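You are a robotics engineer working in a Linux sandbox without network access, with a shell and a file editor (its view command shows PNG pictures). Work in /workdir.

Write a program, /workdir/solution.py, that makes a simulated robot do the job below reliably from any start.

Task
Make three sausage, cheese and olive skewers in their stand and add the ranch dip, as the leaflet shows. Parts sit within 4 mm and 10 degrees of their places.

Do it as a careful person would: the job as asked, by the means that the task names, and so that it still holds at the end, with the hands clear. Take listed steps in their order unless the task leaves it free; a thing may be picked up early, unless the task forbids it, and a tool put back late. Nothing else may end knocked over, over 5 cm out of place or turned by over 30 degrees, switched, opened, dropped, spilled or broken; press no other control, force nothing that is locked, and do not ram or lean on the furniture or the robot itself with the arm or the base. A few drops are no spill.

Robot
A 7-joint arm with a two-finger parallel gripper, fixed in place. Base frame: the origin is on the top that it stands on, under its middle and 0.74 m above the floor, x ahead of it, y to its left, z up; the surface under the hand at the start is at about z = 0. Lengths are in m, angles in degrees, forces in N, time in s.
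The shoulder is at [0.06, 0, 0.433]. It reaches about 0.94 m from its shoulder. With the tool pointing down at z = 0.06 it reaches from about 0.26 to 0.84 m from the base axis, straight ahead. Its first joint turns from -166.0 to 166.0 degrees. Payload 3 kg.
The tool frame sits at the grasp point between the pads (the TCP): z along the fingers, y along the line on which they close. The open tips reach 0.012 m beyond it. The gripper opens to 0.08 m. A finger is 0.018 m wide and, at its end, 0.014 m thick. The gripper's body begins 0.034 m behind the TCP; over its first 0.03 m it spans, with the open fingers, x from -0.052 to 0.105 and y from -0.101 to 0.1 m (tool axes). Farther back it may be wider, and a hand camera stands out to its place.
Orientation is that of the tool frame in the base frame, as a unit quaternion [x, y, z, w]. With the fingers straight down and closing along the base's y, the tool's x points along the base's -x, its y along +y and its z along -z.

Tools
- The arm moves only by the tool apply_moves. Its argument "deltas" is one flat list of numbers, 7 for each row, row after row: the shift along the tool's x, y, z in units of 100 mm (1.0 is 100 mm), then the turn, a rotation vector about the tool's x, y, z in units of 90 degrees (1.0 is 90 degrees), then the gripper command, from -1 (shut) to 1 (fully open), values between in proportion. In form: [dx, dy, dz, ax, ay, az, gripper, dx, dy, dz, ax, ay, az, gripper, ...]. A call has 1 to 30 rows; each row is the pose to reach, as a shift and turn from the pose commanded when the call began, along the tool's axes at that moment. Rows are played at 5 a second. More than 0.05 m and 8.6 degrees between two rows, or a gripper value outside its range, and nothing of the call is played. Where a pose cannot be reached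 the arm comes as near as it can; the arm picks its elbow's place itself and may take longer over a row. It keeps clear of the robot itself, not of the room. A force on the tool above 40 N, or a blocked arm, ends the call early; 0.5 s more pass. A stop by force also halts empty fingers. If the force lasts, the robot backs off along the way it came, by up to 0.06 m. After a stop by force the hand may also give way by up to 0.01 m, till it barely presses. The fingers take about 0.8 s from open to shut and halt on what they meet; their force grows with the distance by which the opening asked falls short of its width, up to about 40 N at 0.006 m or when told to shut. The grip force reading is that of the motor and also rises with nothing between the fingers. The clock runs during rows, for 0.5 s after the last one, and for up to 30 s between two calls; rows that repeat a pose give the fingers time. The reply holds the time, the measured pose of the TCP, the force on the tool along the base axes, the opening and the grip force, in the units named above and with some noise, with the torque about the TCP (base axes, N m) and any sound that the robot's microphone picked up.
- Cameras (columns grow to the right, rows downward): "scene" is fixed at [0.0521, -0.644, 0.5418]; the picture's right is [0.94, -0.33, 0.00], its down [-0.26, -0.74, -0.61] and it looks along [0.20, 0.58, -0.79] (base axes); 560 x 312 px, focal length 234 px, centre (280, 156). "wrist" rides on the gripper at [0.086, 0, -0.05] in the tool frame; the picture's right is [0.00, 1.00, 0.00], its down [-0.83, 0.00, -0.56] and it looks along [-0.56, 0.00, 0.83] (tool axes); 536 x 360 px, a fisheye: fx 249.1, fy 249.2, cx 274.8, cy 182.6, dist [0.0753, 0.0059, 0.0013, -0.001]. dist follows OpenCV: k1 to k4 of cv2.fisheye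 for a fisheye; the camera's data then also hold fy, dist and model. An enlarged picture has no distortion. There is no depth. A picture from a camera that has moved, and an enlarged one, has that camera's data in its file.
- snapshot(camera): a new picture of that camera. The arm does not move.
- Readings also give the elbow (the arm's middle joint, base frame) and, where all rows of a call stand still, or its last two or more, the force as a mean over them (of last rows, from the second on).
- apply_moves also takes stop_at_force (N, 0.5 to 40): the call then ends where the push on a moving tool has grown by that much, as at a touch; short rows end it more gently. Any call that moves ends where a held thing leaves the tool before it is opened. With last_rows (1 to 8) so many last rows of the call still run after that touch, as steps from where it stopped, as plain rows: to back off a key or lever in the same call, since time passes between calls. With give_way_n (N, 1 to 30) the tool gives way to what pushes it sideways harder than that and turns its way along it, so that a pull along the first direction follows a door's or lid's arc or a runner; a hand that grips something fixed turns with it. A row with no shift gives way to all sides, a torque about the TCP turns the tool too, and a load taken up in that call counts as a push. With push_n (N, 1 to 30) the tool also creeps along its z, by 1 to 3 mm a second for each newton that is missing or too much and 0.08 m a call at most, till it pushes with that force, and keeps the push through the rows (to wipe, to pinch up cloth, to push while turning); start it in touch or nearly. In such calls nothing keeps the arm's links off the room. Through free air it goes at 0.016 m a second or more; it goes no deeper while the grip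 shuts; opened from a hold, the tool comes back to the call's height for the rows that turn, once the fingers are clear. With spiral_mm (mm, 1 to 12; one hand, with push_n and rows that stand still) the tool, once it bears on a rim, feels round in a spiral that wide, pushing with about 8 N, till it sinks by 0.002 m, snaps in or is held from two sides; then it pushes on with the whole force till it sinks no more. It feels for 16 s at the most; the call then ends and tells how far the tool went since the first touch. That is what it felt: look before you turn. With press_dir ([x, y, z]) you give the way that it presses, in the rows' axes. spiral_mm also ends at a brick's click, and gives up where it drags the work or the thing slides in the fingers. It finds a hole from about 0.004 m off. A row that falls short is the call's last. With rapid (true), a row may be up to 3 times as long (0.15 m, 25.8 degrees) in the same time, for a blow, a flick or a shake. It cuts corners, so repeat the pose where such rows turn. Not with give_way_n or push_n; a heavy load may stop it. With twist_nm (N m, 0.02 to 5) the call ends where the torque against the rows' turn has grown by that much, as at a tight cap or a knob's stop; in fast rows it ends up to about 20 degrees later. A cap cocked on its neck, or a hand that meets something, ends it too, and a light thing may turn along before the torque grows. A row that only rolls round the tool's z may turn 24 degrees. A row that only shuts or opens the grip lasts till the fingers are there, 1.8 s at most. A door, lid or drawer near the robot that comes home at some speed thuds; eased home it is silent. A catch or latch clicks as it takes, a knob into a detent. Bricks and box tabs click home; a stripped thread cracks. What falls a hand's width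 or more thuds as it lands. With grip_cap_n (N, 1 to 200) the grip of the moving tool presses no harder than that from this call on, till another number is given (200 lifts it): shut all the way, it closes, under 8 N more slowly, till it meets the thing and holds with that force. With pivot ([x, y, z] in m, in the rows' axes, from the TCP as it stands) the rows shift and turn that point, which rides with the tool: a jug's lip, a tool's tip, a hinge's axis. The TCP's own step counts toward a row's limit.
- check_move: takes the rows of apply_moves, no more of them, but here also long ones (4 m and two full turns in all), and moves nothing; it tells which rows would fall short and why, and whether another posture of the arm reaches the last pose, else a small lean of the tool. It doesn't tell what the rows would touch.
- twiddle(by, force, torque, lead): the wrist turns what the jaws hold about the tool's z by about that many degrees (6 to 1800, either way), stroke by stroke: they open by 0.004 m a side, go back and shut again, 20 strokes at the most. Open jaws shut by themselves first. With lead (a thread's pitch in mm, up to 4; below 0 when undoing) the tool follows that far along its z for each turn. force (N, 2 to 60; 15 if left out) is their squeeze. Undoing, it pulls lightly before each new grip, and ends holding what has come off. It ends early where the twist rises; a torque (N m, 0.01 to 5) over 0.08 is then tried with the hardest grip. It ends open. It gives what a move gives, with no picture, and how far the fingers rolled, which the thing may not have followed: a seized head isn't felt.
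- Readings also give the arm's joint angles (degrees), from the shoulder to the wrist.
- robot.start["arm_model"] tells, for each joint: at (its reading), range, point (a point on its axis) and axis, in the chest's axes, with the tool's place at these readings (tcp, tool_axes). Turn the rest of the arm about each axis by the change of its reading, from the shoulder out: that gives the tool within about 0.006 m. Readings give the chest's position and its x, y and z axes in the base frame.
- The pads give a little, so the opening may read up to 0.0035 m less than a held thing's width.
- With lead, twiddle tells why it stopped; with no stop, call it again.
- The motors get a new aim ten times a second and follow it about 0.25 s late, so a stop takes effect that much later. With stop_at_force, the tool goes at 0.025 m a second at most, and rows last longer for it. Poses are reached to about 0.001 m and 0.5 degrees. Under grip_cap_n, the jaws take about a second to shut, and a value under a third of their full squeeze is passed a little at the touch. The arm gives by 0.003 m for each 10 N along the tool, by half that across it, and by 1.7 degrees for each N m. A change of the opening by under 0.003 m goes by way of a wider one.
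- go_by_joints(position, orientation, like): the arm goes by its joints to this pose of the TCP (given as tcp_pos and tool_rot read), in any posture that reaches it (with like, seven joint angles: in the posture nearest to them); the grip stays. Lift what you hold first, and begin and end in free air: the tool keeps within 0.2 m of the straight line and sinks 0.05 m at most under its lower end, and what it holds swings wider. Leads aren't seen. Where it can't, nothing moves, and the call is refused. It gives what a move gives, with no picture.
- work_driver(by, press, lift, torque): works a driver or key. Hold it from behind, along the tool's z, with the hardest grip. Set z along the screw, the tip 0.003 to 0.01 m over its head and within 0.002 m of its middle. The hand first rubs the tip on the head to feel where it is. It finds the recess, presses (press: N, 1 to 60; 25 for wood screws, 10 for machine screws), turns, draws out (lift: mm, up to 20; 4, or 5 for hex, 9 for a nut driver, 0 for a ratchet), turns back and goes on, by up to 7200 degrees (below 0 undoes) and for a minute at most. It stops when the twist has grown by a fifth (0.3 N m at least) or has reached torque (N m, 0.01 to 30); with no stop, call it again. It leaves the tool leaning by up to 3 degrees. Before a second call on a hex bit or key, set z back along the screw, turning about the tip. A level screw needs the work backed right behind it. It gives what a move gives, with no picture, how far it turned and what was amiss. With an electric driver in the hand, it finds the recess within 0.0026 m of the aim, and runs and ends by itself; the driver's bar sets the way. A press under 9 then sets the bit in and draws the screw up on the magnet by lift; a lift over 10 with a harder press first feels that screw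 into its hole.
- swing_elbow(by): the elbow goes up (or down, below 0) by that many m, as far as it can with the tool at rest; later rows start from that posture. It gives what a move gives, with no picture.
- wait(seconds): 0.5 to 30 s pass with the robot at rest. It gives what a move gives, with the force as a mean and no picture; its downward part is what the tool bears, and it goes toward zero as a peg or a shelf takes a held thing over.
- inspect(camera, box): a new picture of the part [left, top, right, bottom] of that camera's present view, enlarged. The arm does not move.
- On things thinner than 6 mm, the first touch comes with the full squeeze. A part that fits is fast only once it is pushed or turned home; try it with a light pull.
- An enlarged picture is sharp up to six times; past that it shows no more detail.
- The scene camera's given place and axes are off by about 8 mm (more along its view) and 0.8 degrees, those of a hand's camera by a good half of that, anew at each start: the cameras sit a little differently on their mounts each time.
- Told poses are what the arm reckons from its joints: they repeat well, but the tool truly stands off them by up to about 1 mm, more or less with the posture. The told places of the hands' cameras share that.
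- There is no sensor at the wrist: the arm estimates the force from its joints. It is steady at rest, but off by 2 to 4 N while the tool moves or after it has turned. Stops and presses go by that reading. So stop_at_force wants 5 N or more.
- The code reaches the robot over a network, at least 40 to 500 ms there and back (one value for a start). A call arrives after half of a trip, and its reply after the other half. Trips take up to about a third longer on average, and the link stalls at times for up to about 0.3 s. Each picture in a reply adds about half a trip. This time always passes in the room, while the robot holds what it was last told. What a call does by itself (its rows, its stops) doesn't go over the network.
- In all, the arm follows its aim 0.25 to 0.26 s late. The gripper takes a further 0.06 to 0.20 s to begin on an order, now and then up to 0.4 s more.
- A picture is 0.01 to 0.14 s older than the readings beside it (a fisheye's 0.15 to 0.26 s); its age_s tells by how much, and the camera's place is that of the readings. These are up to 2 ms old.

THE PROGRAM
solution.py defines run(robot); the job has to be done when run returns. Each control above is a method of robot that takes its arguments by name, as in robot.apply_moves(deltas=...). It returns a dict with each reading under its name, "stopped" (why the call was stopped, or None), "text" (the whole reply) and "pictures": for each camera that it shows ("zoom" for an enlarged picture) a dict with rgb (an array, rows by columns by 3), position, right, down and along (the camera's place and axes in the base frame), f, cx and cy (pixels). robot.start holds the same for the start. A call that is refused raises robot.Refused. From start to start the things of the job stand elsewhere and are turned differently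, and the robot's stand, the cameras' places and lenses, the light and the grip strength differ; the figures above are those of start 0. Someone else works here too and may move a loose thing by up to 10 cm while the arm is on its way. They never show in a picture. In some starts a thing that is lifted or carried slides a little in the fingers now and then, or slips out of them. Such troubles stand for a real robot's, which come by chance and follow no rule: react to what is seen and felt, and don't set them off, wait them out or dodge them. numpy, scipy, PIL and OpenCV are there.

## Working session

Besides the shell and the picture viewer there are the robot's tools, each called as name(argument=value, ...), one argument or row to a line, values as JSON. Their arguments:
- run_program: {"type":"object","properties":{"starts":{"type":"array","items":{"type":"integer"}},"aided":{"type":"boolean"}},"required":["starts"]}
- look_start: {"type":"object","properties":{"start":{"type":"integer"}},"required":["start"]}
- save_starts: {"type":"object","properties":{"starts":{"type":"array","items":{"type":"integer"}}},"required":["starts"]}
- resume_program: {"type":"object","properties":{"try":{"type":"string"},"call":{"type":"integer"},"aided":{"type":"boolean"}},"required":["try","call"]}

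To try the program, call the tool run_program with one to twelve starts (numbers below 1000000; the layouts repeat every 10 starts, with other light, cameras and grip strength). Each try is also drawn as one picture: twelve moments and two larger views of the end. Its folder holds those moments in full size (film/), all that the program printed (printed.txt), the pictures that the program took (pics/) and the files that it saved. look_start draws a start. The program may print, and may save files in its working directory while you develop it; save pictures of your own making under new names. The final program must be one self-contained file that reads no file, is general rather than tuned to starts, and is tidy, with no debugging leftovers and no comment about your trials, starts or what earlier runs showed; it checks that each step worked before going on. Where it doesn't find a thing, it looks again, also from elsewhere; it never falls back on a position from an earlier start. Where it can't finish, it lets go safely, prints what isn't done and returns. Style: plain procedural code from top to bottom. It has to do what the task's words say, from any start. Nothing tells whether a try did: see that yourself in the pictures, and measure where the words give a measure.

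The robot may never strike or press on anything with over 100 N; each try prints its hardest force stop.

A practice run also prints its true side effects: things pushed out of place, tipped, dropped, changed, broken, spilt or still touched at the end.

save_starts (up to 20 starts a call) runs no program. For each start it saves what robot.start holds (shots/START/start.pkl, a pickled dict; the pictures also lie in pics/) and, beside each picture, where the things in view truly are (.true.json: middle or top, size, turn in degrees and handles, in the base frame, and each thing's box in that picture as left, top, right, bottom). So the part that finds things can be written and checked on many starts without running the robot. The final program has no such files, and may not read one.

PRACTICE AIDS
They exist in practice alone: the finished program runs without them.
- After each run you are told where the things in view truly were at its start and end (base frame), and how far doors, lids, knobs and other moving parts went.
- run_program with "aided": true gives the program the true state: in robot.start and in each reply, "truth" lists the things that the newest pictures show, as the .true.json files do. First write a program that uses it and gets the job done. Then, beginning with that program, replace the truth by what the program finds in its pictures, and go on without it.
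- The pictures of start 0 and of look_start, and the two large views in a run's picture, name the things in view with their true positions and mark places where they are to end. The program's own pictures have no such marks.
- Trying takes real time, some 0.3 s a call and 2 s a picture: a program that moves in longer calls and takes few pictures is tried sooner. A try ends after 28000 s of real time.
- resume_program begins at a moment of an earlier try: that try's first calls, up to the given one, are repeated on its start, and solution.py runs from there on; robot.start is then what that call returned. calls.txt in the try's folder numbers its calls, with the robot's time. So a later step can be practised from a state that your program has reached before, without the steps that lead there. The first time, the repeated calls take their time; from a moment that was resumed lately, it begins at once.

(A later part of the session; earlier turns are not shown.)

View /workdir/pics/m.png

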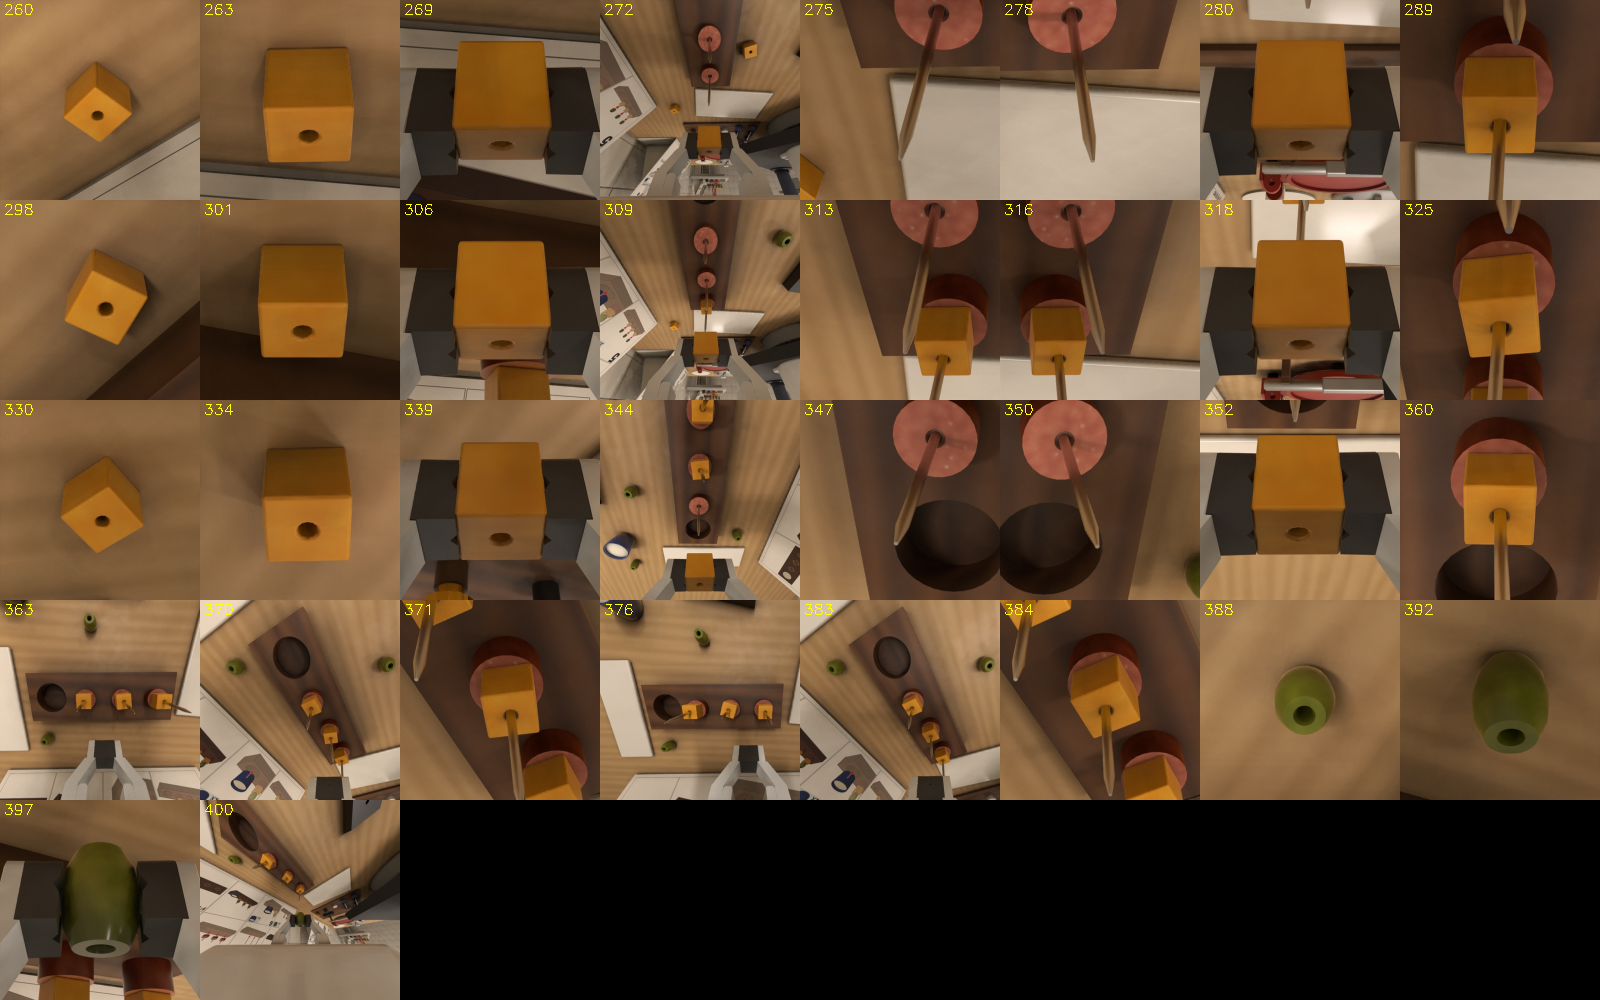

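```bash
cd /workdir && sed -n 1,420p src/f_task.py
```

```text
# ---------------------------------------------------------------- taking and placing

def placings(thing, held):
    """Ways to put a thing so held in a free place, as (cost, place, tool pose); food may be let go above its seat."""
    kind, points, opening = thing.kind, obstacles(thing), SIZE[thing.kind][0] + 0.01
    tip = seat("pick", 0)[0][2] + SIZE["pick"][2] / 2
    most = tip - 0.004 - seat(kind, 0)[0][2] - SIZE[kind][2] / 2 if kind in FOOD else 0.0
    for place in free_places(kind):
        found = []
        for yaw in range(0, 360, 90 if kind == "cheese" else 15):
            for flip in (0, 180) if kind in FOOD else (0,):
                pose = chain(chain(seat(kind, place), (np.zeros(3), turn(UP * yaw) @ turn([flip, 0, 0]))), undo(held))
                if pose[1][2, 2] > 0 or kind == "pick" and not PICK_TILTS[0] < to_polar(pose)[4] < PICK_TILTS[1]:
                    continue
                low, drop = -0.001, most
                while drop - low > 0.001:
                    middle = max((low + drop) / 2, 0)
                    low, drop = (low, middle) if gaps(shifted(pose, UP * middle), opening, points).min() > 0.003 else (middle, drop)
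                cost = strain([shifted(pose, UP * (drop + rise)) for rise in (0, 0.025, 0.05)], opening, points)
                if cost < np.inf:
                    found.append((cost + drop / 0.02, place, shifted(pose, UP * drop)))
        yield from islice((way for way in sorted(found, key=lambda way: way[0]) if natural(way[2]) is not None), 6)


def has_fallen(thing):
    return thing.kind == "pick" and thing.base is None


def above_floor(pose, opening):
    """The tool's pose, raised where its finger tips would be below the table, a plate or a block."""
    tips = carry(pose, finger_tips(opening))
    return shifted(pose, UP * max(0, max(floor_height(tip) - tip[2] for tip in tips)))


def grasp_pose(thing, yaw, tilt, shy, aside=0.0):
    """The tool's pose for a grasp; shy keeps the finger tips that much higher, or nearer to a pick's point.

    With aside the hand stands that far off the thing's middle, and one finger sweeps it to the other.
    """
    axes, (width, _, height) = tool_axes(yaw, tilt), SIZE[thing.kind]
    if thing.kind == "pick":
        shaft, hole = carry(thing.pose, UP * np.c_[[height / 2 - 0.022 + shy, (REST_DEPTH - height) / 2]])
        if has_fallen(thing):
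            return above_floor((shaft - axes @ PINCH, axes), 0)
        return shaft + ((hole - shaft) @ axes[:, 1]) * axes[:, 1] - axes @ PINCH, axes
    reach = (finger_tips(0) @ axes[2]).min()
    if thing.kind == "pot":
        tips, ahead = 0.007 if right_way_up(thing) else -0.008, 0.0
    elif standing(thing.pose):
        tips, ahead = 0.005 - height / 2, 0.0
    else:
        tips, ahead = 0.003 - width / 2, -0.003
    centre = thing.pose[0] + ahead * level(yaw) + axes @ (0, aside, -0.005)
    return np.r_[centre[:2], thing.pose[0][2] + tips + shy - reach], axes


def opening_for(thing, yaw, aside=0.0):
    if has_fallen(thing):
        return 0.013 + 0.02 * abs(thing.pose[1][:, 2] @ level(yaw + 90))
    return np.ptp(carry(thing.pose, SKINS[thing.kind]) @ level(yaw + 90)) + (0.02 if thing.base else 0.012) + 2 * abs(aside)


def fallen_strain(thing, way, points):
    """How awkward and how shallow this grasp of a fallen pick is; infinite where it cannot be made."""
    pose, axis = grasp_pose(thing, *way), thing.pose[1][:, 2]
    depth = ((thing.pose[0] - carry(pose, finger_tips(0))) @ unit(UP - axis[2] * axis)).max()
    if depth < (0.0005 if abs(way[1]) < 20 else 0.004):
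        return np.inf
    cost = strain([shifted(backed(pose, back), UP * 0.003) for back in (0, 0.025, 0.05)], opening_for(thing, way[0]), points)
    cost += (1 + abs(way[1]) / 8) * (depth < 0.004) + abs(wrap(way[0] - heading(axis), period=180)) / 3
    return cost if cost < np.inf and natural(pose) is not None else np.inf


def propped_poses(thing):
    """Poses in which a pick can be grasped near its point from aslant, as (cost of that grasp, pose), best first.

    It either leans on an edge of the stand or the rest, point up, or lies on top with its point jutting over the edge.
    """
    points, found = obstacles(thing), []
    for block in (world.stand, world.rest):
        (length, width, height), others = SIZE[block.kind], obstacles(thing, block)
        slope = np.degrees(np.arcsin(height / LEAN_LENGTH))
        edges = [(x, -side * width / 2, 90 * side) for x in np.arange(0.015 - length / 2, length / 2 - 0.01, 0.015) for side in (-1, 1)]
        for x, y, inward in edges + [(-length / 2, 0, 0), (length / 2, 0, 180)]:
            edge = chain(block.pose, upright((x, y, height / 2 + 0.002), inward))
            leaning = backed((edge[0], edge[1] @ turn([0, 90 - slope, 0])), LEAN_LENGTH - SIZE["pick"][2] / 2)
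            jutting = backed((edge[0], edge[1] @ turn([0, -90, 0])), JUT_BALANCE)
            for pose, tilts in ((leaning, (25, 35)), (jutting, (45, 52))):
                if clearance(carry(pose, SKINS["pick"]), others) > 0.008:
                    pick = SimpleNamespace(kind="pick", pose=pose, base=None)
                    found.append((min(fallen_strain(pick, (heading(pose[1][:, 2]), tilt, 0.002), points) for tilt in tilts), pose))
    return sorted((way for way in found if way[0] < np.inf), key=lambda way: way[0])


def proppings(thing, held, poses):
    """Ways to bring a pick so held to one of these propped poses, as (cost, tool pose)."""
    points, ways = obstacles(thing), []
    for later, propped in poses:
        for flip in (0, 180):
            pose = chain(chain(propped, upright((0, 0, 0), flip)), undo(held))
            raised = above_floor(pose, 0)
            if pose[1][2, 2] < 0 and raised[0][2] < pose[0][2] + 0.004:
                ways.append((later + strain([shifted(raised, UP * rise) for rise in (0.003, 0.04)], 0.014, points), raised))
    return (way for way in sorted(ways, key=lambda way: way[0]) if way[0] < np.inf and natural(way[1]) is not None)


def held_after(thing, grasp):
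    """How the thing will sit in the fingers after this grasp: between the pads, and turned flat against them."""
    position, axes = chain(undo(grasp), thing.pose)
    pinch = position - (position @ axes[:, 2]) * axes[:, 2] if thing.kind == "pick" else position
    reach = (position - pinch) @ axes[:, 2]
    if thing.kind != "cheese":
        sideways = unit(np.cross(axes[:, 2], np.cross([0, 1, 0], axes[:, 2])))
        axes = np.column_stack([np.cross(sideways, axes[:, 2]), sideways, axes[:, 2]])
    nearest = np.argmax(abs(axes[1]))
    if thing.kind == "pick" or abs(axes[1, nearest]) > (0.99 if standing(thing.pose) or thing.kind == "cheese" else 0.9):
        axes = turn_onto(axes[:, nearest] * np.sign(axes[1, nearest]), np.array([0.0, 1.0, 0.0])) @ axes
    return pinch * (1, 0, 1) + reach * axes[:, 2], axes


def whim(thing):
    """A chance cost that grows with each failure at this thing, so that other grasps get their turn."""
    return 4 * max(thing.failures - 1, 0) * world.random.random()


def fallen_grasps(thing):
    """Ways to grasp a fallen pick, best first: those that lead on to a socket, then to an edge, then to the table."""
    points, poses, ranked = obstacles(thing), propped_poses(thing)[:20], []
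    yaws = heading(thing.pose[1][:, 2]) + np.add.outer((0, 180), (0, 15, -15, 30, -30)).ravel()
    ways = product(yaws, (-25, -12, 0, 12, 25, 35, 45, 52), (0.002, -0.01, -0.025, -0.045, -0.06))
    for cost, way in sorted((fallen_strain(thing, way, points), way) for way in ways)[:40]:
        if cost < np.inf:
            held = held_after(thing, grasp_pose(thing, *way))
            ahead = next(placings(thing, held), None) or (8 + next(proppings(thing, held, poses), (20,))[0],)
            ranked.append((cost + ahead[0] + whim(thing), way))
    return [way for _, way in sorted(ranked)]


def own_yaw(thing):
    return heading(thing.pose[1][:, 0 if standing(thing.pose) else 2])


def roomy_grasps(thing, turns, tilts, asides):
    """Those of these grasps that the hand has room for and the arm can make, as (cost, way), best first."""
    points, ways = obstacles(thing), []
    for turned, tilt, aside in product(turns, tilts, asides):
        yaw = own_yaw(thing) + turned
        askew = abs(wrap(turned, period=90)) * (thing.kind == "cheese")
        askew += abs(wrap(turned - 180, period=360 if thing.kind == "pot" else 180)) * (not standing(thing.pose))
        slant = 20 * max(abs(thing.pose[1][:, 2] @ level(yaw + 90)) - 0.07, 0) * standing(thing.pose)
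        for shy in (0, 0.004) if opening_for(thing, yaw, aside) < 0.084 else ():
            pose = grasp_pose(thing, yaw, tilt, shy, aside)
            cost = strain([backed(pose, back) for back in (0, 0.025, 0.05)], opening_for(thing, yaw, aside), points)
            if aside and cost < np.inf:
                cost += 100 * abs(aside) + strain([pose], opening_for(thing, yaw), points) / 4
            if cost < np.inf:
                ways.append((cost + slant + 400 * shy + (4 + askew / 15 if askew else 0), (yaw, tilt, shy, aside)))
                if cost < 1:
                    break
    return list(islice((found for found in sorted(ways) if natural(grasp_pose(thing, *found[1])) is not None), 40))


def grasps(thing):
    """Ways to grasp the thing as (yaw, tilt, shy, aside), best first, counting how well it can then be put in its place."""
    every, ahead, ranked = range(0, 360, 15), {}, []
    if right_way_up(thing):
        ways = roomy_grasps(thing, every, (0, 10, -10, 20, -20, 30, 40), (0,))
    else:
        turns = every if standing(thing.pose) else (180, 165, 195) + (0, -15, 15) * (thing.kind != "pot")
        ways = roomy_grasps(thing, turns, (RIGHTING_TILT, -22, -17, -10), (0,))
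    if thing.kind != "pick" and (len(ways) < 3 or ways[0][0] > 7):
        ways += roomy_grasps(thing, every, (RIGHTING_TILT, -13, 0, 15, 30), (0, -0.008, 0.008, -0.02, 0.02))
    for cost, way in ways:
        key = way[1:3] + (round(way[0] - own_yaw(thing)) % 90 if thing.kind == "cheese" else 0,)
        if key not in ahead and right_way_up(thing):
            held = chain(undo(grasp_pose(thing, *way[:3])), upright(thing.pose[0], own_yaw(thing)))
            ahead[key] = next(placings(thing, held), (20,))[0]
        ranked.append((cost + ahead.get(key, way[1] / 3) + whim(thing), way))
    return [way for _, way in sorted(ranked)]


def measure_again(thing):
    """Measure the thing once more, from just above it; tells whether it is still there."""
    kind, pose = thing.kind, thing.pose
    view = pick_picture(pose) if thing.base else picture(corners(kind, pose, 0.004))
    if thing.base:
        pose, _ = fit_pick(pose, thing.views + [view])
    elif kind != "pick":
        pose, _ = fit(SHAPES[kind], pose, thing.views + [view], (0.001, 0.001, 0.002), turn_doubts(kind, pose, 2))
    pose, support = fit(SHAPES["tip" if thing.base else kind], pose, [view], (0.0007, 0.0007, 0))
    thing.pose, thing.views = pose if support > 0.25 else thing.pose, []
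    return support > 0.25


def make_room(thing):
    """Push the stand or the rest a little away from a pick that lies against it, once, if there is room behind it."""
    block = min((world.stand, world.rest), key=lambda block: cdist([thing.pose[0]], carry(block.pose, SKINS[block.kind])).min())
    local, half = carry(undo(block.pose), thing.pose[0]), np.array(SIZE[block.kind]) / 2
    side = np.argmax((abs(local) - half)[:2])
    outward, by = np.sign(local[side]) * block.pose[1][:, side], PUSHED_ROOM + half[side] - abs(local[side])
    moved = carry(shifted(block.pose, -by * outward), SKINS[block.kind])
    others = obstacles(block, *(other for other in world.things if other.base is block or other.kind in FOOD))
    if block.pushed or not 0 < by < PUSHED_ROOM or clearance(moved, others) < 0.003:
        return
    ways, arm.opening = [], 0
    for yaw, tilt in product(heading(outward) + np.arange(0, 360, 90), (0, 15, 30)):
        axes = tool_axes(yaw, tilt)
        fingers = np.vstack([box_skin(*box, 0.004) for box in finger_boxes(0)]) @ axes.T
        height = 2 * half[2] - 0.012 - fingers[:, 2].min()
        front = (fingers[fingers[:, 2] + height < 2 * half[2] + 0.003] @ outward).min()
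        pose = block.pose[0] * (1, 1, 0) + outward * (half[side] + 0.005 - front) + UP * height, axes
        beyond = shifted(pose, -(by + 0.005) * outward)
        ways.append((strain([pose, shifted(pose, UP * 0.04)], 0, obstacles()) + strain([beyond], 0, others), pose, beyond))
    for cost, pose, beyond in sorted(ways, key=lambda way: way[0]):
        if cost < np.inf and travel(shifted(pose, UP * 0.04), [pose, beyond]):
            block.pushed = not feel(pose, 0.004)
            if block.pushed:
                glide([beyond], 0.003, stop_at_force=20)
                go(shifted(arm.aim, 0.004 * outward), shifted(arm.aim, 0.004 * outward + UP * 0.04), step=0.008)
                move_block(block, shifted(block.pose, -by * outward))
                find_block(block)
            return


def take(thing):
    """Grasp a thing that has just been measured, and lift it."""
    kind = thing.kind
    for way in fallen_grasps(thing) if has_fallen(thing) else grasps(thing):
        arm.opening = min(opening_for(thing, way[0], *way[3:]), 0.08)
        if travel(backed(grasp_pose(thing, *way), 0.05), [grasp_pose(thing, *way)]):
            break
    else:
        if has_fallen(thing):
            make_room(thing)
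        raise Trouble(f"there was no room to grasp the {kind}")
    if not measure_again(thing):
        raise Trouble(f"the {kind} is not where it was")
    grasp = grasp_pose(thing, *way)
    go(backed(grasp, 0.04), step=0.006)
    feel(shifted(grasp, UP * 0.003 * has_fallen(thing)), 0.004)
    if has_fallen(thing):
        feel(shifted(grasp, UP * -0.0008), 0.0005)
    beside = kind in FOOD and carry(arm.pose, finger_tips(0))[:, 2].min() < thing.pose[0][2]
    if np.linalg.norm(arm.pose[0] - grasp[0]) > 0.004 and not beside:
        go(backed(grasp, 0.05))
        raise Trouble(f"the hand met something on its way down to the {kind}")
    width, arm.squeeze = arm.opening, FULL_GRIP if kind == "pick" else GENTLE_GRIP
    grip(0)
    if not 0.4 * SIZE[kind][0] < arm.gap < 1.5 * SIZE[kind][0]:
        grip(width)
        go(backed(grasp, 0.05))
        raise Trouble(f"the fingers missed the {kind}")
    arm.load, arm.held, thing.base = thing, held_after(thing, arm.pose), None
    if kind == "pick":
        go(shifted(arm.aim, UP * 0.045), step=0.008)
    else:
        go(backed(shifted(grasp, UP * 0.003), 0.04), step=0.012)
    measure_held()


def aligned(position):
    """The tool's pose, turned the least, that holds the load upright at this position; cheese is square with the stand."""
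    axes = arm.aim[1] @ arm.held[1]
    fix = turn_onto(axes[:, 2] * np.sign(axes[2, 2]), UP)
    if arm.load.kind == "cheese":
        fix = turn(UP * wrap(heading(world.stand.pose[1][:, 0]) - heading(fix @ axes[:, 0]), period=90)) @ fix
    return position - fix @ arm.aim[1] @ arm.held[0], fix @ arm.aim[1]


def lower_end():
    """The middle of the load's lower end, in the tool's frame."""
    side = np.sign((arm.aim[1] @ arm.held[1])[2, 2])
    return carry(arm.held, -side * UP * SIZE[arm.load.kind][2] / 2)


def confirm_stand():
    if not measure_block(world.stand):
        find_block(world.stand)
        raise Trouble("the stand is not where it was")


def carry_over():
    """Carry the load over a free place; gives that place and the height above the seat at which to let go."""
    kind = arm.load.kind
    for _, place, pose in placings(arm.load, arm.held):
        middle = chain(pose, arm.held)[0]
        top = seat("pick", place)[0][2] + SIZE["pick"][2] / 2 + 0.035 if kind in FOOD else SIZE["stand"][2] + 0.025
        if travel(shifted(pose, UP * (top + SIZE[kind][2] / 2 - middle[2])), [pose]):
            confirm_stand()
            return place, middle[2] - seat(kind, place)[0][2]
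    raise Trouble(f"there is no room to put the {kind} in its place")


def measure_opening(name, place):
    """Measure a socket or the recess closely and shift the stand to it."""
    mouth = chain(world.stand.pose, upright((place, 0, SIZE["stand"][2] / 2)))
    pose, support = fit(SHAPES[name], mouth, [hide_food(picture(carry(mouth, 1.2 * SHAPES[name][:, :3])))], (0.001, 0.001, 0))
    if support < 0.25:
        find_block(world.stand)
        raise Trouble(f"the {name} is not where it was")
    move_block(world.stand, shifted(world.stand.pose, pose[0] - mouth[0]))


def load_height(place):
    return chain(arm.pose, arm.held)[0][2] - seat(arm.load.kind, place)[0][2]


def let_go(opening):
    thing, arm.load = arm.load, None
    thing.pose = chain(arm.pose, arm.held)
    grip(opening)
    return thing


def over_opening(place, depth, aside):
    """The tool's pose that holds the load just over an opening of this depth, and that much across and along the camera's view."""
    return aligned(seat(arm.load.kind, place)[0] + turn(UP * heading(arm.aim[1][:, 1])) @ (*aside, depth + 0.004))


def insert_pick():
    """Lower the pick into a socket; where it meets the stand instead, measure it anew and try close by."""
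    place, _ = carry_over()
    measure_opening("socket", place)
    measure_held()
    if (arm.aim[1] @ arm.held[1])[2, 2] < 0:
        raise Trouble("the pick is held point down")
    for aside in PECKS:
        above = over_opening(place, SOCKET_DEPTH, aside)
        if not feel(above, 0.004):
            settle(above, lower_end())
            feel(shifted(arm.aim, UP * -(load_height(place) + 0.002)), 0.0015)
        if load_height(place) < SOCKET_DEPTH - 0.008:
            return place
        arm.held = backed(arm.held, load_height(place) - SOCKET_DEPTH)
        go(shifted(arm.aim, UP * 0.025), step=0.008)
        measure_held_pick((0,))
    raise Trouble("the pick did not go into the socket")


def thread():
    """Lower the food over the point of a pick and on down to its seat."""
    kind = arm.load.kind
    place, drop = carry_over()
    pick, home = placed("pick", place), aligned(seat(kind, place)[0])
    tip, views = carry(pick.pose, UP * SIZE["pick"][2] / 2), []
    for side in (-0.03, 0.03):
        if travel((tip - home[1] @ (0.012, side, 0.058), home[1])):
            views.append(pick_picture(seat("pick", place)))
    pose, support = fit_pick(seat("pick", place), views or [pick_picture(seat("pick", place))])
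    if support < 0.25:
        find_block(world.stand)
        raise Trouble("the pick could not be made out")
    pick.pose, tip = pose, carry(pose, UP * SIZE["pick"][2] / 2)
    go(shifted(aligned(tip), UP * (SIZE[kind][2] / 2 + 0.015)))
    measure_held()
    aside = (-0.0015, 0, 0, 0.0015)[arm.load.misses % 4] * level(heading(arm.aim[1][:, 1]) - 90)
    settle(aligned(tip + aside + UP * (SIZE[kind][2] / 2 + 0.004)), lower_end())
    before, home = arm.aim, aligned(seat(kind, place)[0] + UP * drop)
    if feel(shifted(before, UP * -0.015), 0.0015):
        go(shifted(before, UP * 0.02), step=0.008)
        raise Trouble(f"the {kind} did not go onto the pick")
    if not feel(shifted(home, UP * min(0.008, arm.aim[0][2] - home[0][2])), 0.003):
        feel(home)
    return place


def lower_pot():
    """Lower the pot into the recess; where it meets the rim instead, try close by."""
    place, _ = carry_over()
    measure_opening("recess", place)
    for aside in PECKS:
        measure_held()
        settle(over_opening(place, RECESS_DEPTH, 1.6 * aside), lower_end())
        feel(shifted(arm.aim, UP * -(load_height(place) + 0.0005)))
        if load_height(place) < 0.004:
            return place
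        go(shifted(arm.aim, UP * (RECESS_DEPTH + 0.012 - load_height(place))), step=0.006)
    raise Trouble("the pot did not go into the recess")


def fit_seated(kind, place):
    """The pose of a thing of this kind in this place, seen from where the hand is, or None."""
    pose = seat(kind, place)
    if kind == "pick":
        pose, support = fit_pick(pose, [pick_picture(pose)])
        return pose if support > 0.33 and angle_between(pose[1][:, 2], UP) < 5 else None
    views, spin = [picture(corners(kind, pose, 0.004))], kind == "cheese"
    pose, support = best_of(fit(SHAPES[kind], chain(pose, upright((0, 0, 0), yaw)), views, (0.0015, 0.0015, 0.001), (1, 1, 8 * spin))
                            for yaw in (CUBE_YAWS if spin else (0,)))
    return pose if support > 0.3 else None


def look_at_seat(kind, place):
    look_at(seat(kind, place)[0], 0.17, wrap(to_polar(arm.aim)[3] + 70, 45), 5)
    if not measure_block(world.stand):
        find_block(world.stand)
    return fit_seated(kind, place)


def take_as_placed(thing, place, pose):
    if pose is not None:
        thing.pose, thing.base, thing.place = pose, world.stand, place
    return pose is not None


def askew_by(thing):
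    return abs(wrap(heading(thing.pose[1][:, 0]) - heading(world.stand.pose[1][:, 0]), period=90))


def brushings(thing):
    """Ways to draw the edge of the shut fingers along one side of a cheese cube on its pick, as (cost, path), best first."""
    points, ways, near = obstacles(thing), [], 0.009 - 0.0005 * thing.failures
    for yaw, tilt, side in product(heading(world.stand.pose[1][:, 1]) + np.arange(0, 360, 90), (11, 16, 22, -16, -22), (-1, 1)):
        axes, away = tool_axes(yaw, tilt), np.sign(tilt) * level(yaw)
        flush = thing.pose[0] + 0.005 * UP + near * away - axes @ (np.sign(tilt) * 0.009, 0, 0.0115), axes
        path = [shifted(flush, rise * UP + off * away + side * back * axes[:, 1]) for rise, off, back in
                ((0.06, 0.012, 0.028), (0, 0.012, 0.028), (0, 0, 0.025), (0, 0, 0), (0, 0.012, 0), (0.06, 0.012, 0))]
        ways.append((strain(path, 0, points) + whim(thing), path))
    return sorted((way for way in ways if way[0] < np.inf), key=lambda way: way[0])
```

```bash
cd /workdir && sed -n 420,900p src/f_task.py
```

```text
def square_up(thing):
    """Turn a cheese cube that has spun on its pick until it is square with the stand."""
    thing.failures, arm.opening, known = max(thing.failures, 0) + 1, 0, thing.pose[0]
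    for _, path in brushings(thing):
        if travel(path[0], path[1:]):
            confirm_stand()
            path = [shifted(pose, thing.pose[0] - known) for pose in path]
            if not feel(path[1], 0.005):
                settle(path[2], PINCH)
                glide([shifted(arm.aim, path[3][0] - path[2][0])], 0.002, stop_at_force=10)
            go(*path[4:], step=0.008)
            thing.pose = look_at_seat(thing.kind, thing.place) or thing.pose
            break
    if askew_by(thing) > SQUARE_WITHIN:
        raise Trouble("a cheese cube is not square with the stand")


def deliver():
    """Put the load in a free place, let go, draw back and see that it is there."""
    kind = arm.load.kind
    arm.load.misses += 1
    place = insert_pick() if kind == "pick" else lower_pot() if kind == "pot" else thread()
    thing = let_go(arm.gap + 0.01)
    thing.pose, thing.failures = seat(kind, place), -1
    go(shifted(arm.aim, UP * 0.06), step=0.012)
    if not take_as_placed(thing, place, fit_seated(kind, place) or look_at_seat(kind, place)):
        raise Trouble(f"the {kind} is not in its place")


def fell_into_place(kind):
    """Look from two sides whether a thing that was lost right over a free place has come to sit in it."""
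    for thing in loose(kind):
        for place in free_places(kind):
            if thing.failures < 0 and apart(thing.pose[0], seat(kind, place)[0]) < 0.015:
                if take_as_placed(thing, place, look_at_seat(kind, place) and look_at_seat(kind, place)):
                    return True
    return False


def table_spots(thing, held):
    """Ways to put a thing so held on a free spot as (cost, tool pose): a pick level, others as upright as there is room for."""
    kind, points, ways = thing.kind, obstacles(), []
    least = max(SIZE[kind]) / 2 + 0.025
    spots = [SHOULDER * (1, 1, 0) + radius * level(azimuth) for radius in (0.26, 0.32, 0.38, 0.44, 0.5)
             for azimuth in np.arange(world.azimuths[0], world.azimuths[-1], 10)]
    rooms = [min(clearance(spot[None], points * (1, 1, 0)), wall_distance(spot) - 0.06) for spot in spots]
    spots = [(4 * np.exp((least - room) / 0.025) + apart(spot, arm.pose[0]), spot) for spot, room in zip(spots, rooms) if room > least]
    spots = sorted(spots, key=lambda spot: spot[0])[:10]
    if kind in FOOD:
        spots += [(1, carry(world.rest.pose, (x, 0, SIZE["rest"][2] / 2))) for x in (-0.02, 0.02)]
    under = np.vstack([carry(held, SHAPES[kind][:, :3]), finger_tips(arm.gap)])
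    leans = {tilt: angle_between(tool_axes(0, tilt) @ held[1][:, 2], UP) for tilt in range(-25, 61, 5)}
    if kind != "pot":
        leans = {tilt: 4 * abs(90 - lean) if kind == "pick" else min(lean, 180 - lean) for tilt, lean in leans.items()}
    for tilt, lean in leans.items():
        for awkward, spot in spots if lean < min(leans.values()) + 40 else ():
            for yaw in range(-90, 181, 30):
                axes = tool_axes(heading(spot - SHOULDER) + yaw, tilt)
                pose = spot - (axes @ held[0]) * (1, 1, 0) - UP * (under @ axes[2]).min(), axes
                cost = strain([shifted(pose, UP * rise) for rise in (0.001, 0.04)], arm.gap + 0.012, points)
                if kind != "pick" and lean > 60 and cost < np.inf:
                    cost += min(strain([(pose[0], tool_axes(heading(-axes @ held[1][:, 2]), RIGHTING_TILT))], arm.gap + 0.012, points), 15)
                ways.append((cost + lean / 3 + awkward, pose))
    return sorted((way for way in ways if way[0] < np.inf), key=lambda way: way[0])


def set_down():
    """Put the load down so that it can be grasped afresh."""
    thing = arm.load
    ways = list(proppings(thing, arm.held, propped_poses(thing))) if thing.kind == "pick" else []
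    for _, pose in ways[:8] + table_spots(thing, arm.held)[:15]:
        if travel(shifted(pose, UP * 0.04), [pose]):
            if not feel(shifted(pose, UP * 0.008), 0.005):
                feel(shifted(pose, UP * -0.0005), 0.0015)
            let_go(arm.gap + 0.012).failures = -1
            go(shifted(backed(arm.aim, 0.02), UP * 0.01), shifted(backed(arm.aim, 0.02), UP * 0.05), step=0.008)
            return
    raise Trouble(f"there is no room to put the {thing.kind} down")


# ---------------------------------------------------------------- the job

def begin(robot):
    arm.robot, arm.load, arm.opening, arm.squeeze = robot, None, 0.08, GENTLE_GRIP
    read_model(robot.start)
    note(robot.wait(seconds=0.5))
    arm.aim, arm.lens = arm.pose, robot.snapshot(camera="wrist")["pictures"]["wrist"]
    arm.told_mount = chain(undo(arm.pose), told_pose(arm.lens))
    world.random, world.things, world.stand, world.rest = np.random.default_rng(0), [], None, None
    world.maps = {name: np.ones((1, 1)) for name in ("tall", "low", "flat")}


def prepare():
    """Survey the table, calibrate the camera and list the things."""
    arm.mount, arm.slack = arm.told_mount, 0.005
    views = survey()
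    if not calibrate():
        raise Trouble("the camera could not be calibrated on the stand")
    arm.slack = 0.0012
    spot_all(views, ("rest",))
    world.things.append(world.stand)
    if world.rest is None:
        raise Trouble("the pick rest was not found")


def add_one(kind):
    """Get one more thing of this kind into its place; one that is badly held for that is put down and grasped afresh."""
    for _ in range(4):
        straighten(25)
        if arm.load is None:
            if fell_into_place(kind):
                return
            take(find_pick() if kind == "pick" else find_piece(kind))
        thing = arm.load
        if thing.misses < 4 and (kind == "pick" or right_way_up(thing)) and any(placings(thing, arm.held)):
            deliver()
            return
        thing.misses = 0
        set_down()
    thing.failures = 2
    raise Trouble(f"no good hold of the {kind} was found")


def review():
    """Look over the finished stand; an olive or the pot that is not there counts as loose again."""
    look_at(world.stand.pose[0] + UP * 0.04, 0.26, None, 10)
    if not measure_block(world.stand):
        find_block(world.stand)
    for thing in [placed("olive", place) for place in SOCKETS] + [placed("pot", RECESS)]:
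        if thing and not (fit_seated(thing.kind, thing.place) or look_at_seat(thing.kind, thing.place)):
            thing.place, thing.base, thing.failures = None, None, -1


def withdraw():
    """Put down what is still held and take the hand well clear."""
    if arm.load:
        set_down()
    go(shifted(arm.aim, UP * max(0.25 - arm.aim[0][2], 0)))


def persist(step, *arguments, tries):
    """Do a step; after what goes wrong, draw the hand up from between the things and try again."""
    for attempt in range(tries):
        try:
            if attempt and arm.pose[0][2] < 0.14:
                glide([shifted(arm.aim, UP * 0.04)], 0.008, stop_at_force=15)
            if attempt:
                straighten(15)
            step(*arguments)
            return True
        except (Trouble, arm.robot.Refused) as why:
            print(f"Trouble: {why}.")
    return False


def still_to_do():
    return [kind for kind in ORDER for _ in free_places(kind)]


def crooked_cheese():
    return [thing for thing in world.things if thing.kind == "cheese" and thing.place is not None and askew_by(thing) > SQUARE_WITHIN]


def run(robot):
    begin(robot)
    going = persist(prepare, tries=4)
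    for _ in range(len(still_to_do()) + 4):
        if going and still_to_do():
            kind = still_to_do()[0]
            going = persist(add_one, kind, tries=14)
            for thing in crooked_cheese() if kind == "cheese" and not free_places(kind) else ():
                persist(square_up, thing, tries=5)
            if not still_to_do():
                persist(review, tries=2)
    persist(withdraw, tries=3)
    undone = still_to_do() + ["cheese (not square with the stand)" for _ in crooked_cheese()]
    print(f"Not in place: {', '.join(undone)}." if undone else "The three skewers and the dip are in the stand.")
```

run_program(
  starts=[116,117,118,119],
)

```text
start 116: the program ran to its end; ended at 787 s after 457 calls; force stops 0; side effects: none; picture: runs/034_start116/film.png
truly, at the start (base frame, m): skewer stand middle [0.237, 0.26, 0.015], turned -178.0 degrees; sausage slice middle [0.047, 0.26, 0.015], turned 67.0 degrees; cheese cube middle [0.233, 0.029, 0.01], turned 1.0 degrees; green olive middle [0.505, 0.371, 0.012], turned -115.0 degrees; steel pick middle [0.249, 0.156, 0.058], turned 8.0 degrees; sausage slice middle [0.304, 0.438, 0.008], turned -40.0 degrees; cheese cube middle [0.224, 0.366, 0.01], turned -78.0 degrees; green olive middle [0.286, 0.376, 0.012], turned 171.0 degrees; steel pick middle [0.289, 0.161, 0.058], turned 8.0 degrees; sausage slice middle [0.161, 0.391, 0.008], turned 20.0 degrees; cheese cube middle [-0.043, 0.434, 0.01], turned 5.0 degrees; green olive middle [0.503, 0.269, 0.012], turned 106.0 degrees; steel pick middle [0.328, 0.167, 0.058], turned 8.0 degrees; ranch pot middle [0.316, 0.04, 0.02], turned -69.0 degrees; skewer leaflet middle [0.22, 0.584, 0.133], turned 0.0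 degrees; brass thumb screw middle [-0.125, 0.395, 0.024], turned -180.0 degrees
truly, at the end (base frame, m): skewer stand middle [0.237, 0.261, 0.015], turned -178.0 degrees; sausage slice middle [0.212, 0.26, 0.038], turned -53.0 degrees; cheese cube middle [0.268, 0.262, 0.056], turned 93.0 degrees; green olive middle [0.212, 0.26, 0.078], turned -99.0 degrees; steel pick middle [0.212, 0.26, 0.061], turned 89.0 degrees; sausage slice middle [0.267, 0.263, 0.038], turned 23.0 degrees; cheese cube middle [0.321, 0.264, 0.056], turned -177.0 degrees; green olive middle [0.322, 0.264, 0.078], turned 129.0 degrees; steel pick middle [0.267, 0.262, 0.061], turned 124.0 degrees; sausage slice middle [0.321, 0.264, 0.038], turned -54.0 degrees; cheese cube middle [0.211, 0.259, 0.056], turned 93.0 degrees; green olive middle [0.267, 0.262, 0.078], turned -133.0 degrees; steel pick middle [0.322, 0.264, 0.061], turned 62.0 degrees; ranch pot middle [0.153, 0.258, 0.028], turned -7.0 degrees; pick rest middle [0.288, 0.163, 0.013], turned 8.0 degrees; narrow tasting plate middle [0.412, 0.34, 0.004], turned 0.0 degrees
Trouble: there is no room to put the pot in its place.
The three skewers and the dip are in the stand.

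start 117: the program ran to its end; ended at 745 s after 443 calls; force stops 0; side effects: none; picture: runs/034_start117/film.png
truly, at the start (base frame, m): skewer stand middle [0.325, -0.27, 0.015], turned -90.0 degrees; sausage slice middle [0.415, -0.176, 0.008], turned -153.0 degrees; cheese cube middle [0.408, -0.372, 0.01], turned 152.0 degrees; green olive middle [0.416, -0.586, 0.012], turned 40.0 degrees; steel pick middle [0.173, -0.252, 0.058], turned -93.0 degrees; sausage slice middle [0.083, -0.238, 0.008], turned 26.0 degrees; cheese cube middle [0.407, -0.247, 0.01], turned 135.0 degrees; green olive middle [0.136, -0.198, 0.012], turned 112.0 degrees; steel pick middle [0.171, -0.292, 0.058], turned -93.0 degrees; sausage slice middle [0.245, -0.306, 0.008], turned -125.0 degrees; cheese cube middle [0.23, -0.179, 0.01], turned -153.0 degrees; green olive middle [0.055, -0.454, 0.012], turned 98.0 degrees; steel pick middle [0.169, -0.332, 0.058], turned -93.0 degrees; ranch pot middle [0.18, -0.413, 0.02], turned 53.0 degrees; skewer leaflet middle [0.584, -0.27, 0.133], turned -90.0 degrees; narrow tasting plate middle [0.34, -0.462, 0.004], turned -90.0 degrees
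truly, at the end (base frame, m): skewer stand middle [0.325, -0.27, 0.015], turned -90.0 degrees; sausage slice middle [0.325, -0.24, 0.038], turned 170.0 degrees; cheese cube middle [0.324, -0.184, 0.056], turned -88.0 degrees; green olive middle [0.324, -0.295, 0.078], turned 10.0 degrees; steel pick middle [0.325, -0.295, 0.061], turned -92.0 degrees; sausage slice middle [0.325, -0.295, 0.038], turned 110.0 degrees; cheese cube middle [0.325, -0.294, 0.056], turned 90.0 degrees; green olive middle [0.325, -0.184, 0.078], turned 171.0 degrees; sausage slice middle [0.325, -0.185, 0.038], turned -80.0 degrees; cheese cube middle [0.324, -0.24, 0.056], turned -91.0 degrees; green olive middle [0.324, -0.24, 0.078], turned 158.0 degrees; steel pick middle [0.324, -0.184, 0.061], turned -30.0 degrees; ranch pot middle [0.325, -0.354, 0.028], turned 83.0 degrees; pick rest middle [0.172, -0.292, 0.013], turned -93.0 degrees; long tasting plate middle [0.305, -0.055, 0.004], turned -90.0 degrees; narrow tasting plate middle [0.34, -0.462, 0.004], turned -90.0 degrees
Trouble: the cheese is not where it was.
The three skewers and the dip are in the stand.

start 118: the program ran to its end; ended at 760 s after 447 calls; force stops 0; side effects: none; picture: runs/034_start118/film.png
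truly, at the start (base frame, m): skewer stand middle [0.325, -0.32, 0.015], turned -90.0 degrees; sausage slice middle [0.25, -0.23, 0.008], turned -132.0 degrees; cheese cube middle [0.408, -0.367, 0.01], turned 105.0 degrees; green olive middle [0.146, -0.497, 0.012], turned -87.0 degrees; sausage slice middle [0.08, -0.312, 0.008], turned -179.0 degrees; cheese cube middle [0.226, -0.37, 0.01], turned 98.0 degrees; green olive middle [0.44, -0.439, 0.012], turned -29.0 degrees; sausage slice middle [0.447, -0.21, 0.008], turned -136.0 degrees; cheese cube middle [0.448, -0.394, 0.01], turned -179.0 degrees; green olive middle [0.15, -0.4, 0.012], turned -162.0 degrees; ranch pot middle [0.059, -0.448, 0.02], turned -157.0 degrees; skewer leaflet middle [0.584, -0.32, 0.133], turned -90.0 degrees; brass thumb screw middle [0.395, 0.025, 0.024], turned 90.0 degrees; long tasting plate middle [0.305, -0.105, 0.004], turned -90.0 degrees; lifting knob middle [0.335, 0.025, 0.023], turned 90.0 degrees; lever pad middle [0.275, 0.025, 0.015], turned 90.0 degrees
truly, at the end (base frame, m): skewer stand middle [0.326, -0.32, 0.015], turned -90.0 degrees; sausage slice middle [0.326, -0.235, 0.038], turned -88.0 degrees; cheese cube middle [0.326, -0.291, 0.056], turned 2.0 degrees; green olive middle [0.324, -0.345, 0.078], turned -68.0 degrees; steel pick middle [0.325, -0.345, 0.061], turned -73.0 degrees; sausage slice middle [0.326, -0.346, 0.038], turned -89.0 degrees; cheese cube middle [0.326, -0.236, 0.056], turned -179.0 degrees; green olive middle [0.324, -0.29, 0.078], turned -66.0 degrees; steel pick middle [0.325, -0.29, 0.061], turned -59.0 degrees; sausage slice middle [0.326, -0.29, 0.038], turned -57.0 degrees; cheese cube middle [0.326, -0.345, 0.056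], turned -89.0 degrees; green olive middle [0.327, -0.237, 0.078], turned 3.0 degrees; steel pick middle [0.326, -0.236, 0.061], turned -18.0 degrees; ranch pot middle [0.325, -0.403, 0.028], turned -143.0 degrees; pick rest middle [0.177, -0.297, 0.013], turned -86.0 degrees; long tasting plate middle [0.305, -0.105, 0.004], turned -90.0 degrees
The three skewers and the dip are in the stand.

start 119: the program ran to its end; ended at 990 s after 443 calls; force stops 0; side effects: none; picture: runs/034_start119/film.png
truly, at the start (base frame, m): skewer stand middle [-0.009, -0.389, 0.015], turned 118.0 degrees; sausage slice middle [0.345, -0.109, 0.015], turned 134.0 degrees; cheese cube middle [0.279, -0.352, 0.01], turned -13.0 degrees; green olive middle [0.358, -0.378, 0.012], turned -88.0 degrees; steel pick middle [0.144, -0.269, 0.058], turned -75.0 degrees; sausage slice middle [0.381, -0.278, 0.008], turned -156.0 degrees; cheese cube middle [0.303, -0.411, 0.01], turned -10.0 degrees; green olive middle [0.226, -0.49, 0.019], turned -2.0 degrees; steel pick middle [0.154, -0.308, 0.058], turned -75.0 degrees; sausage slice middle [0.433, -0.169, 0.008], turned 28.0 degrees; cheese cube middle [0.446, -0.311, 0.01], turned -21.0 degrees; green olive middle [0.285, -0.548, 0.019], turned -134.0 degrees; steel pick middle [0.165, -0.346, 0.058], turned -75.0 degrees; ranch pot middle [0.387, -0.668, 0.02], turned -176.0 degrees; skewer leaflet middle [0.584, -0.32, 0.133], turned -90.0 degrees; narrow tasting plate middle [0.279, -0.51, 0.004], turned -110.0 degrees
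truly, at the end (base frame, m): skewer stand middle [-0.009, -0.389, 0.015], turned 118.0 degrees; sausage slice middle [0.004, -0.415, 0.038], turned 56.0 degrees; cheese cube middle [0.03, -0.465, 0.056], turned 116.0 degrees; green olive middle [-0.022, -0.366, 0.078], turned -121.0 degrees; steel pick middle [-0.021, -0.367, 0.061], turned -92.0 degrees; sausage slice middle [0.031, -0.464, 0.038], turned 140.0 degrees; cheese cube middle [0.005, -0.414, 0.056], turned -62.0 degrees; green olive middle [0.031, -0.463, 0.078], turned -63.0 degrees; steel pick middle [0.005, -0.414, 0.061], turned -62.0 degrees; sausage slice middle [-0.021, -0.366, 0.038], turned -80.0 degrees; cheese cube middle [-0.021, -0.367, 0.056], turned 29.0 degrees; green olive middle [0.005, -0.414, 0.078], turned -152.0 degrees; steel pick middle [0.03, -0.464, 0.061], turned -62.0 degrees; ranch pot middle [-0.049, -0.315, 0.028], turned -178.0 degrees; pick rest middle [0.156, -0.307, 0.013], turned -74.0 degrees; narrow tasting plate middle [0.279, -0.51, 0.004], turned -110.0 degrees
The three skewers and the dip are in the stand.
```

```bash
cd /workdir && cp solution.py dev/sol_034.py && cp -r src dev/src_034 && ls runs | tail -5 && cat runs/034_start116/printed.txt
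```

```text
033_start76
034_start116
034_start117
034_start118
034_start119
Trouble: there is no room to put the pot in its place.
The three skewers and the dip are in the stand.
```

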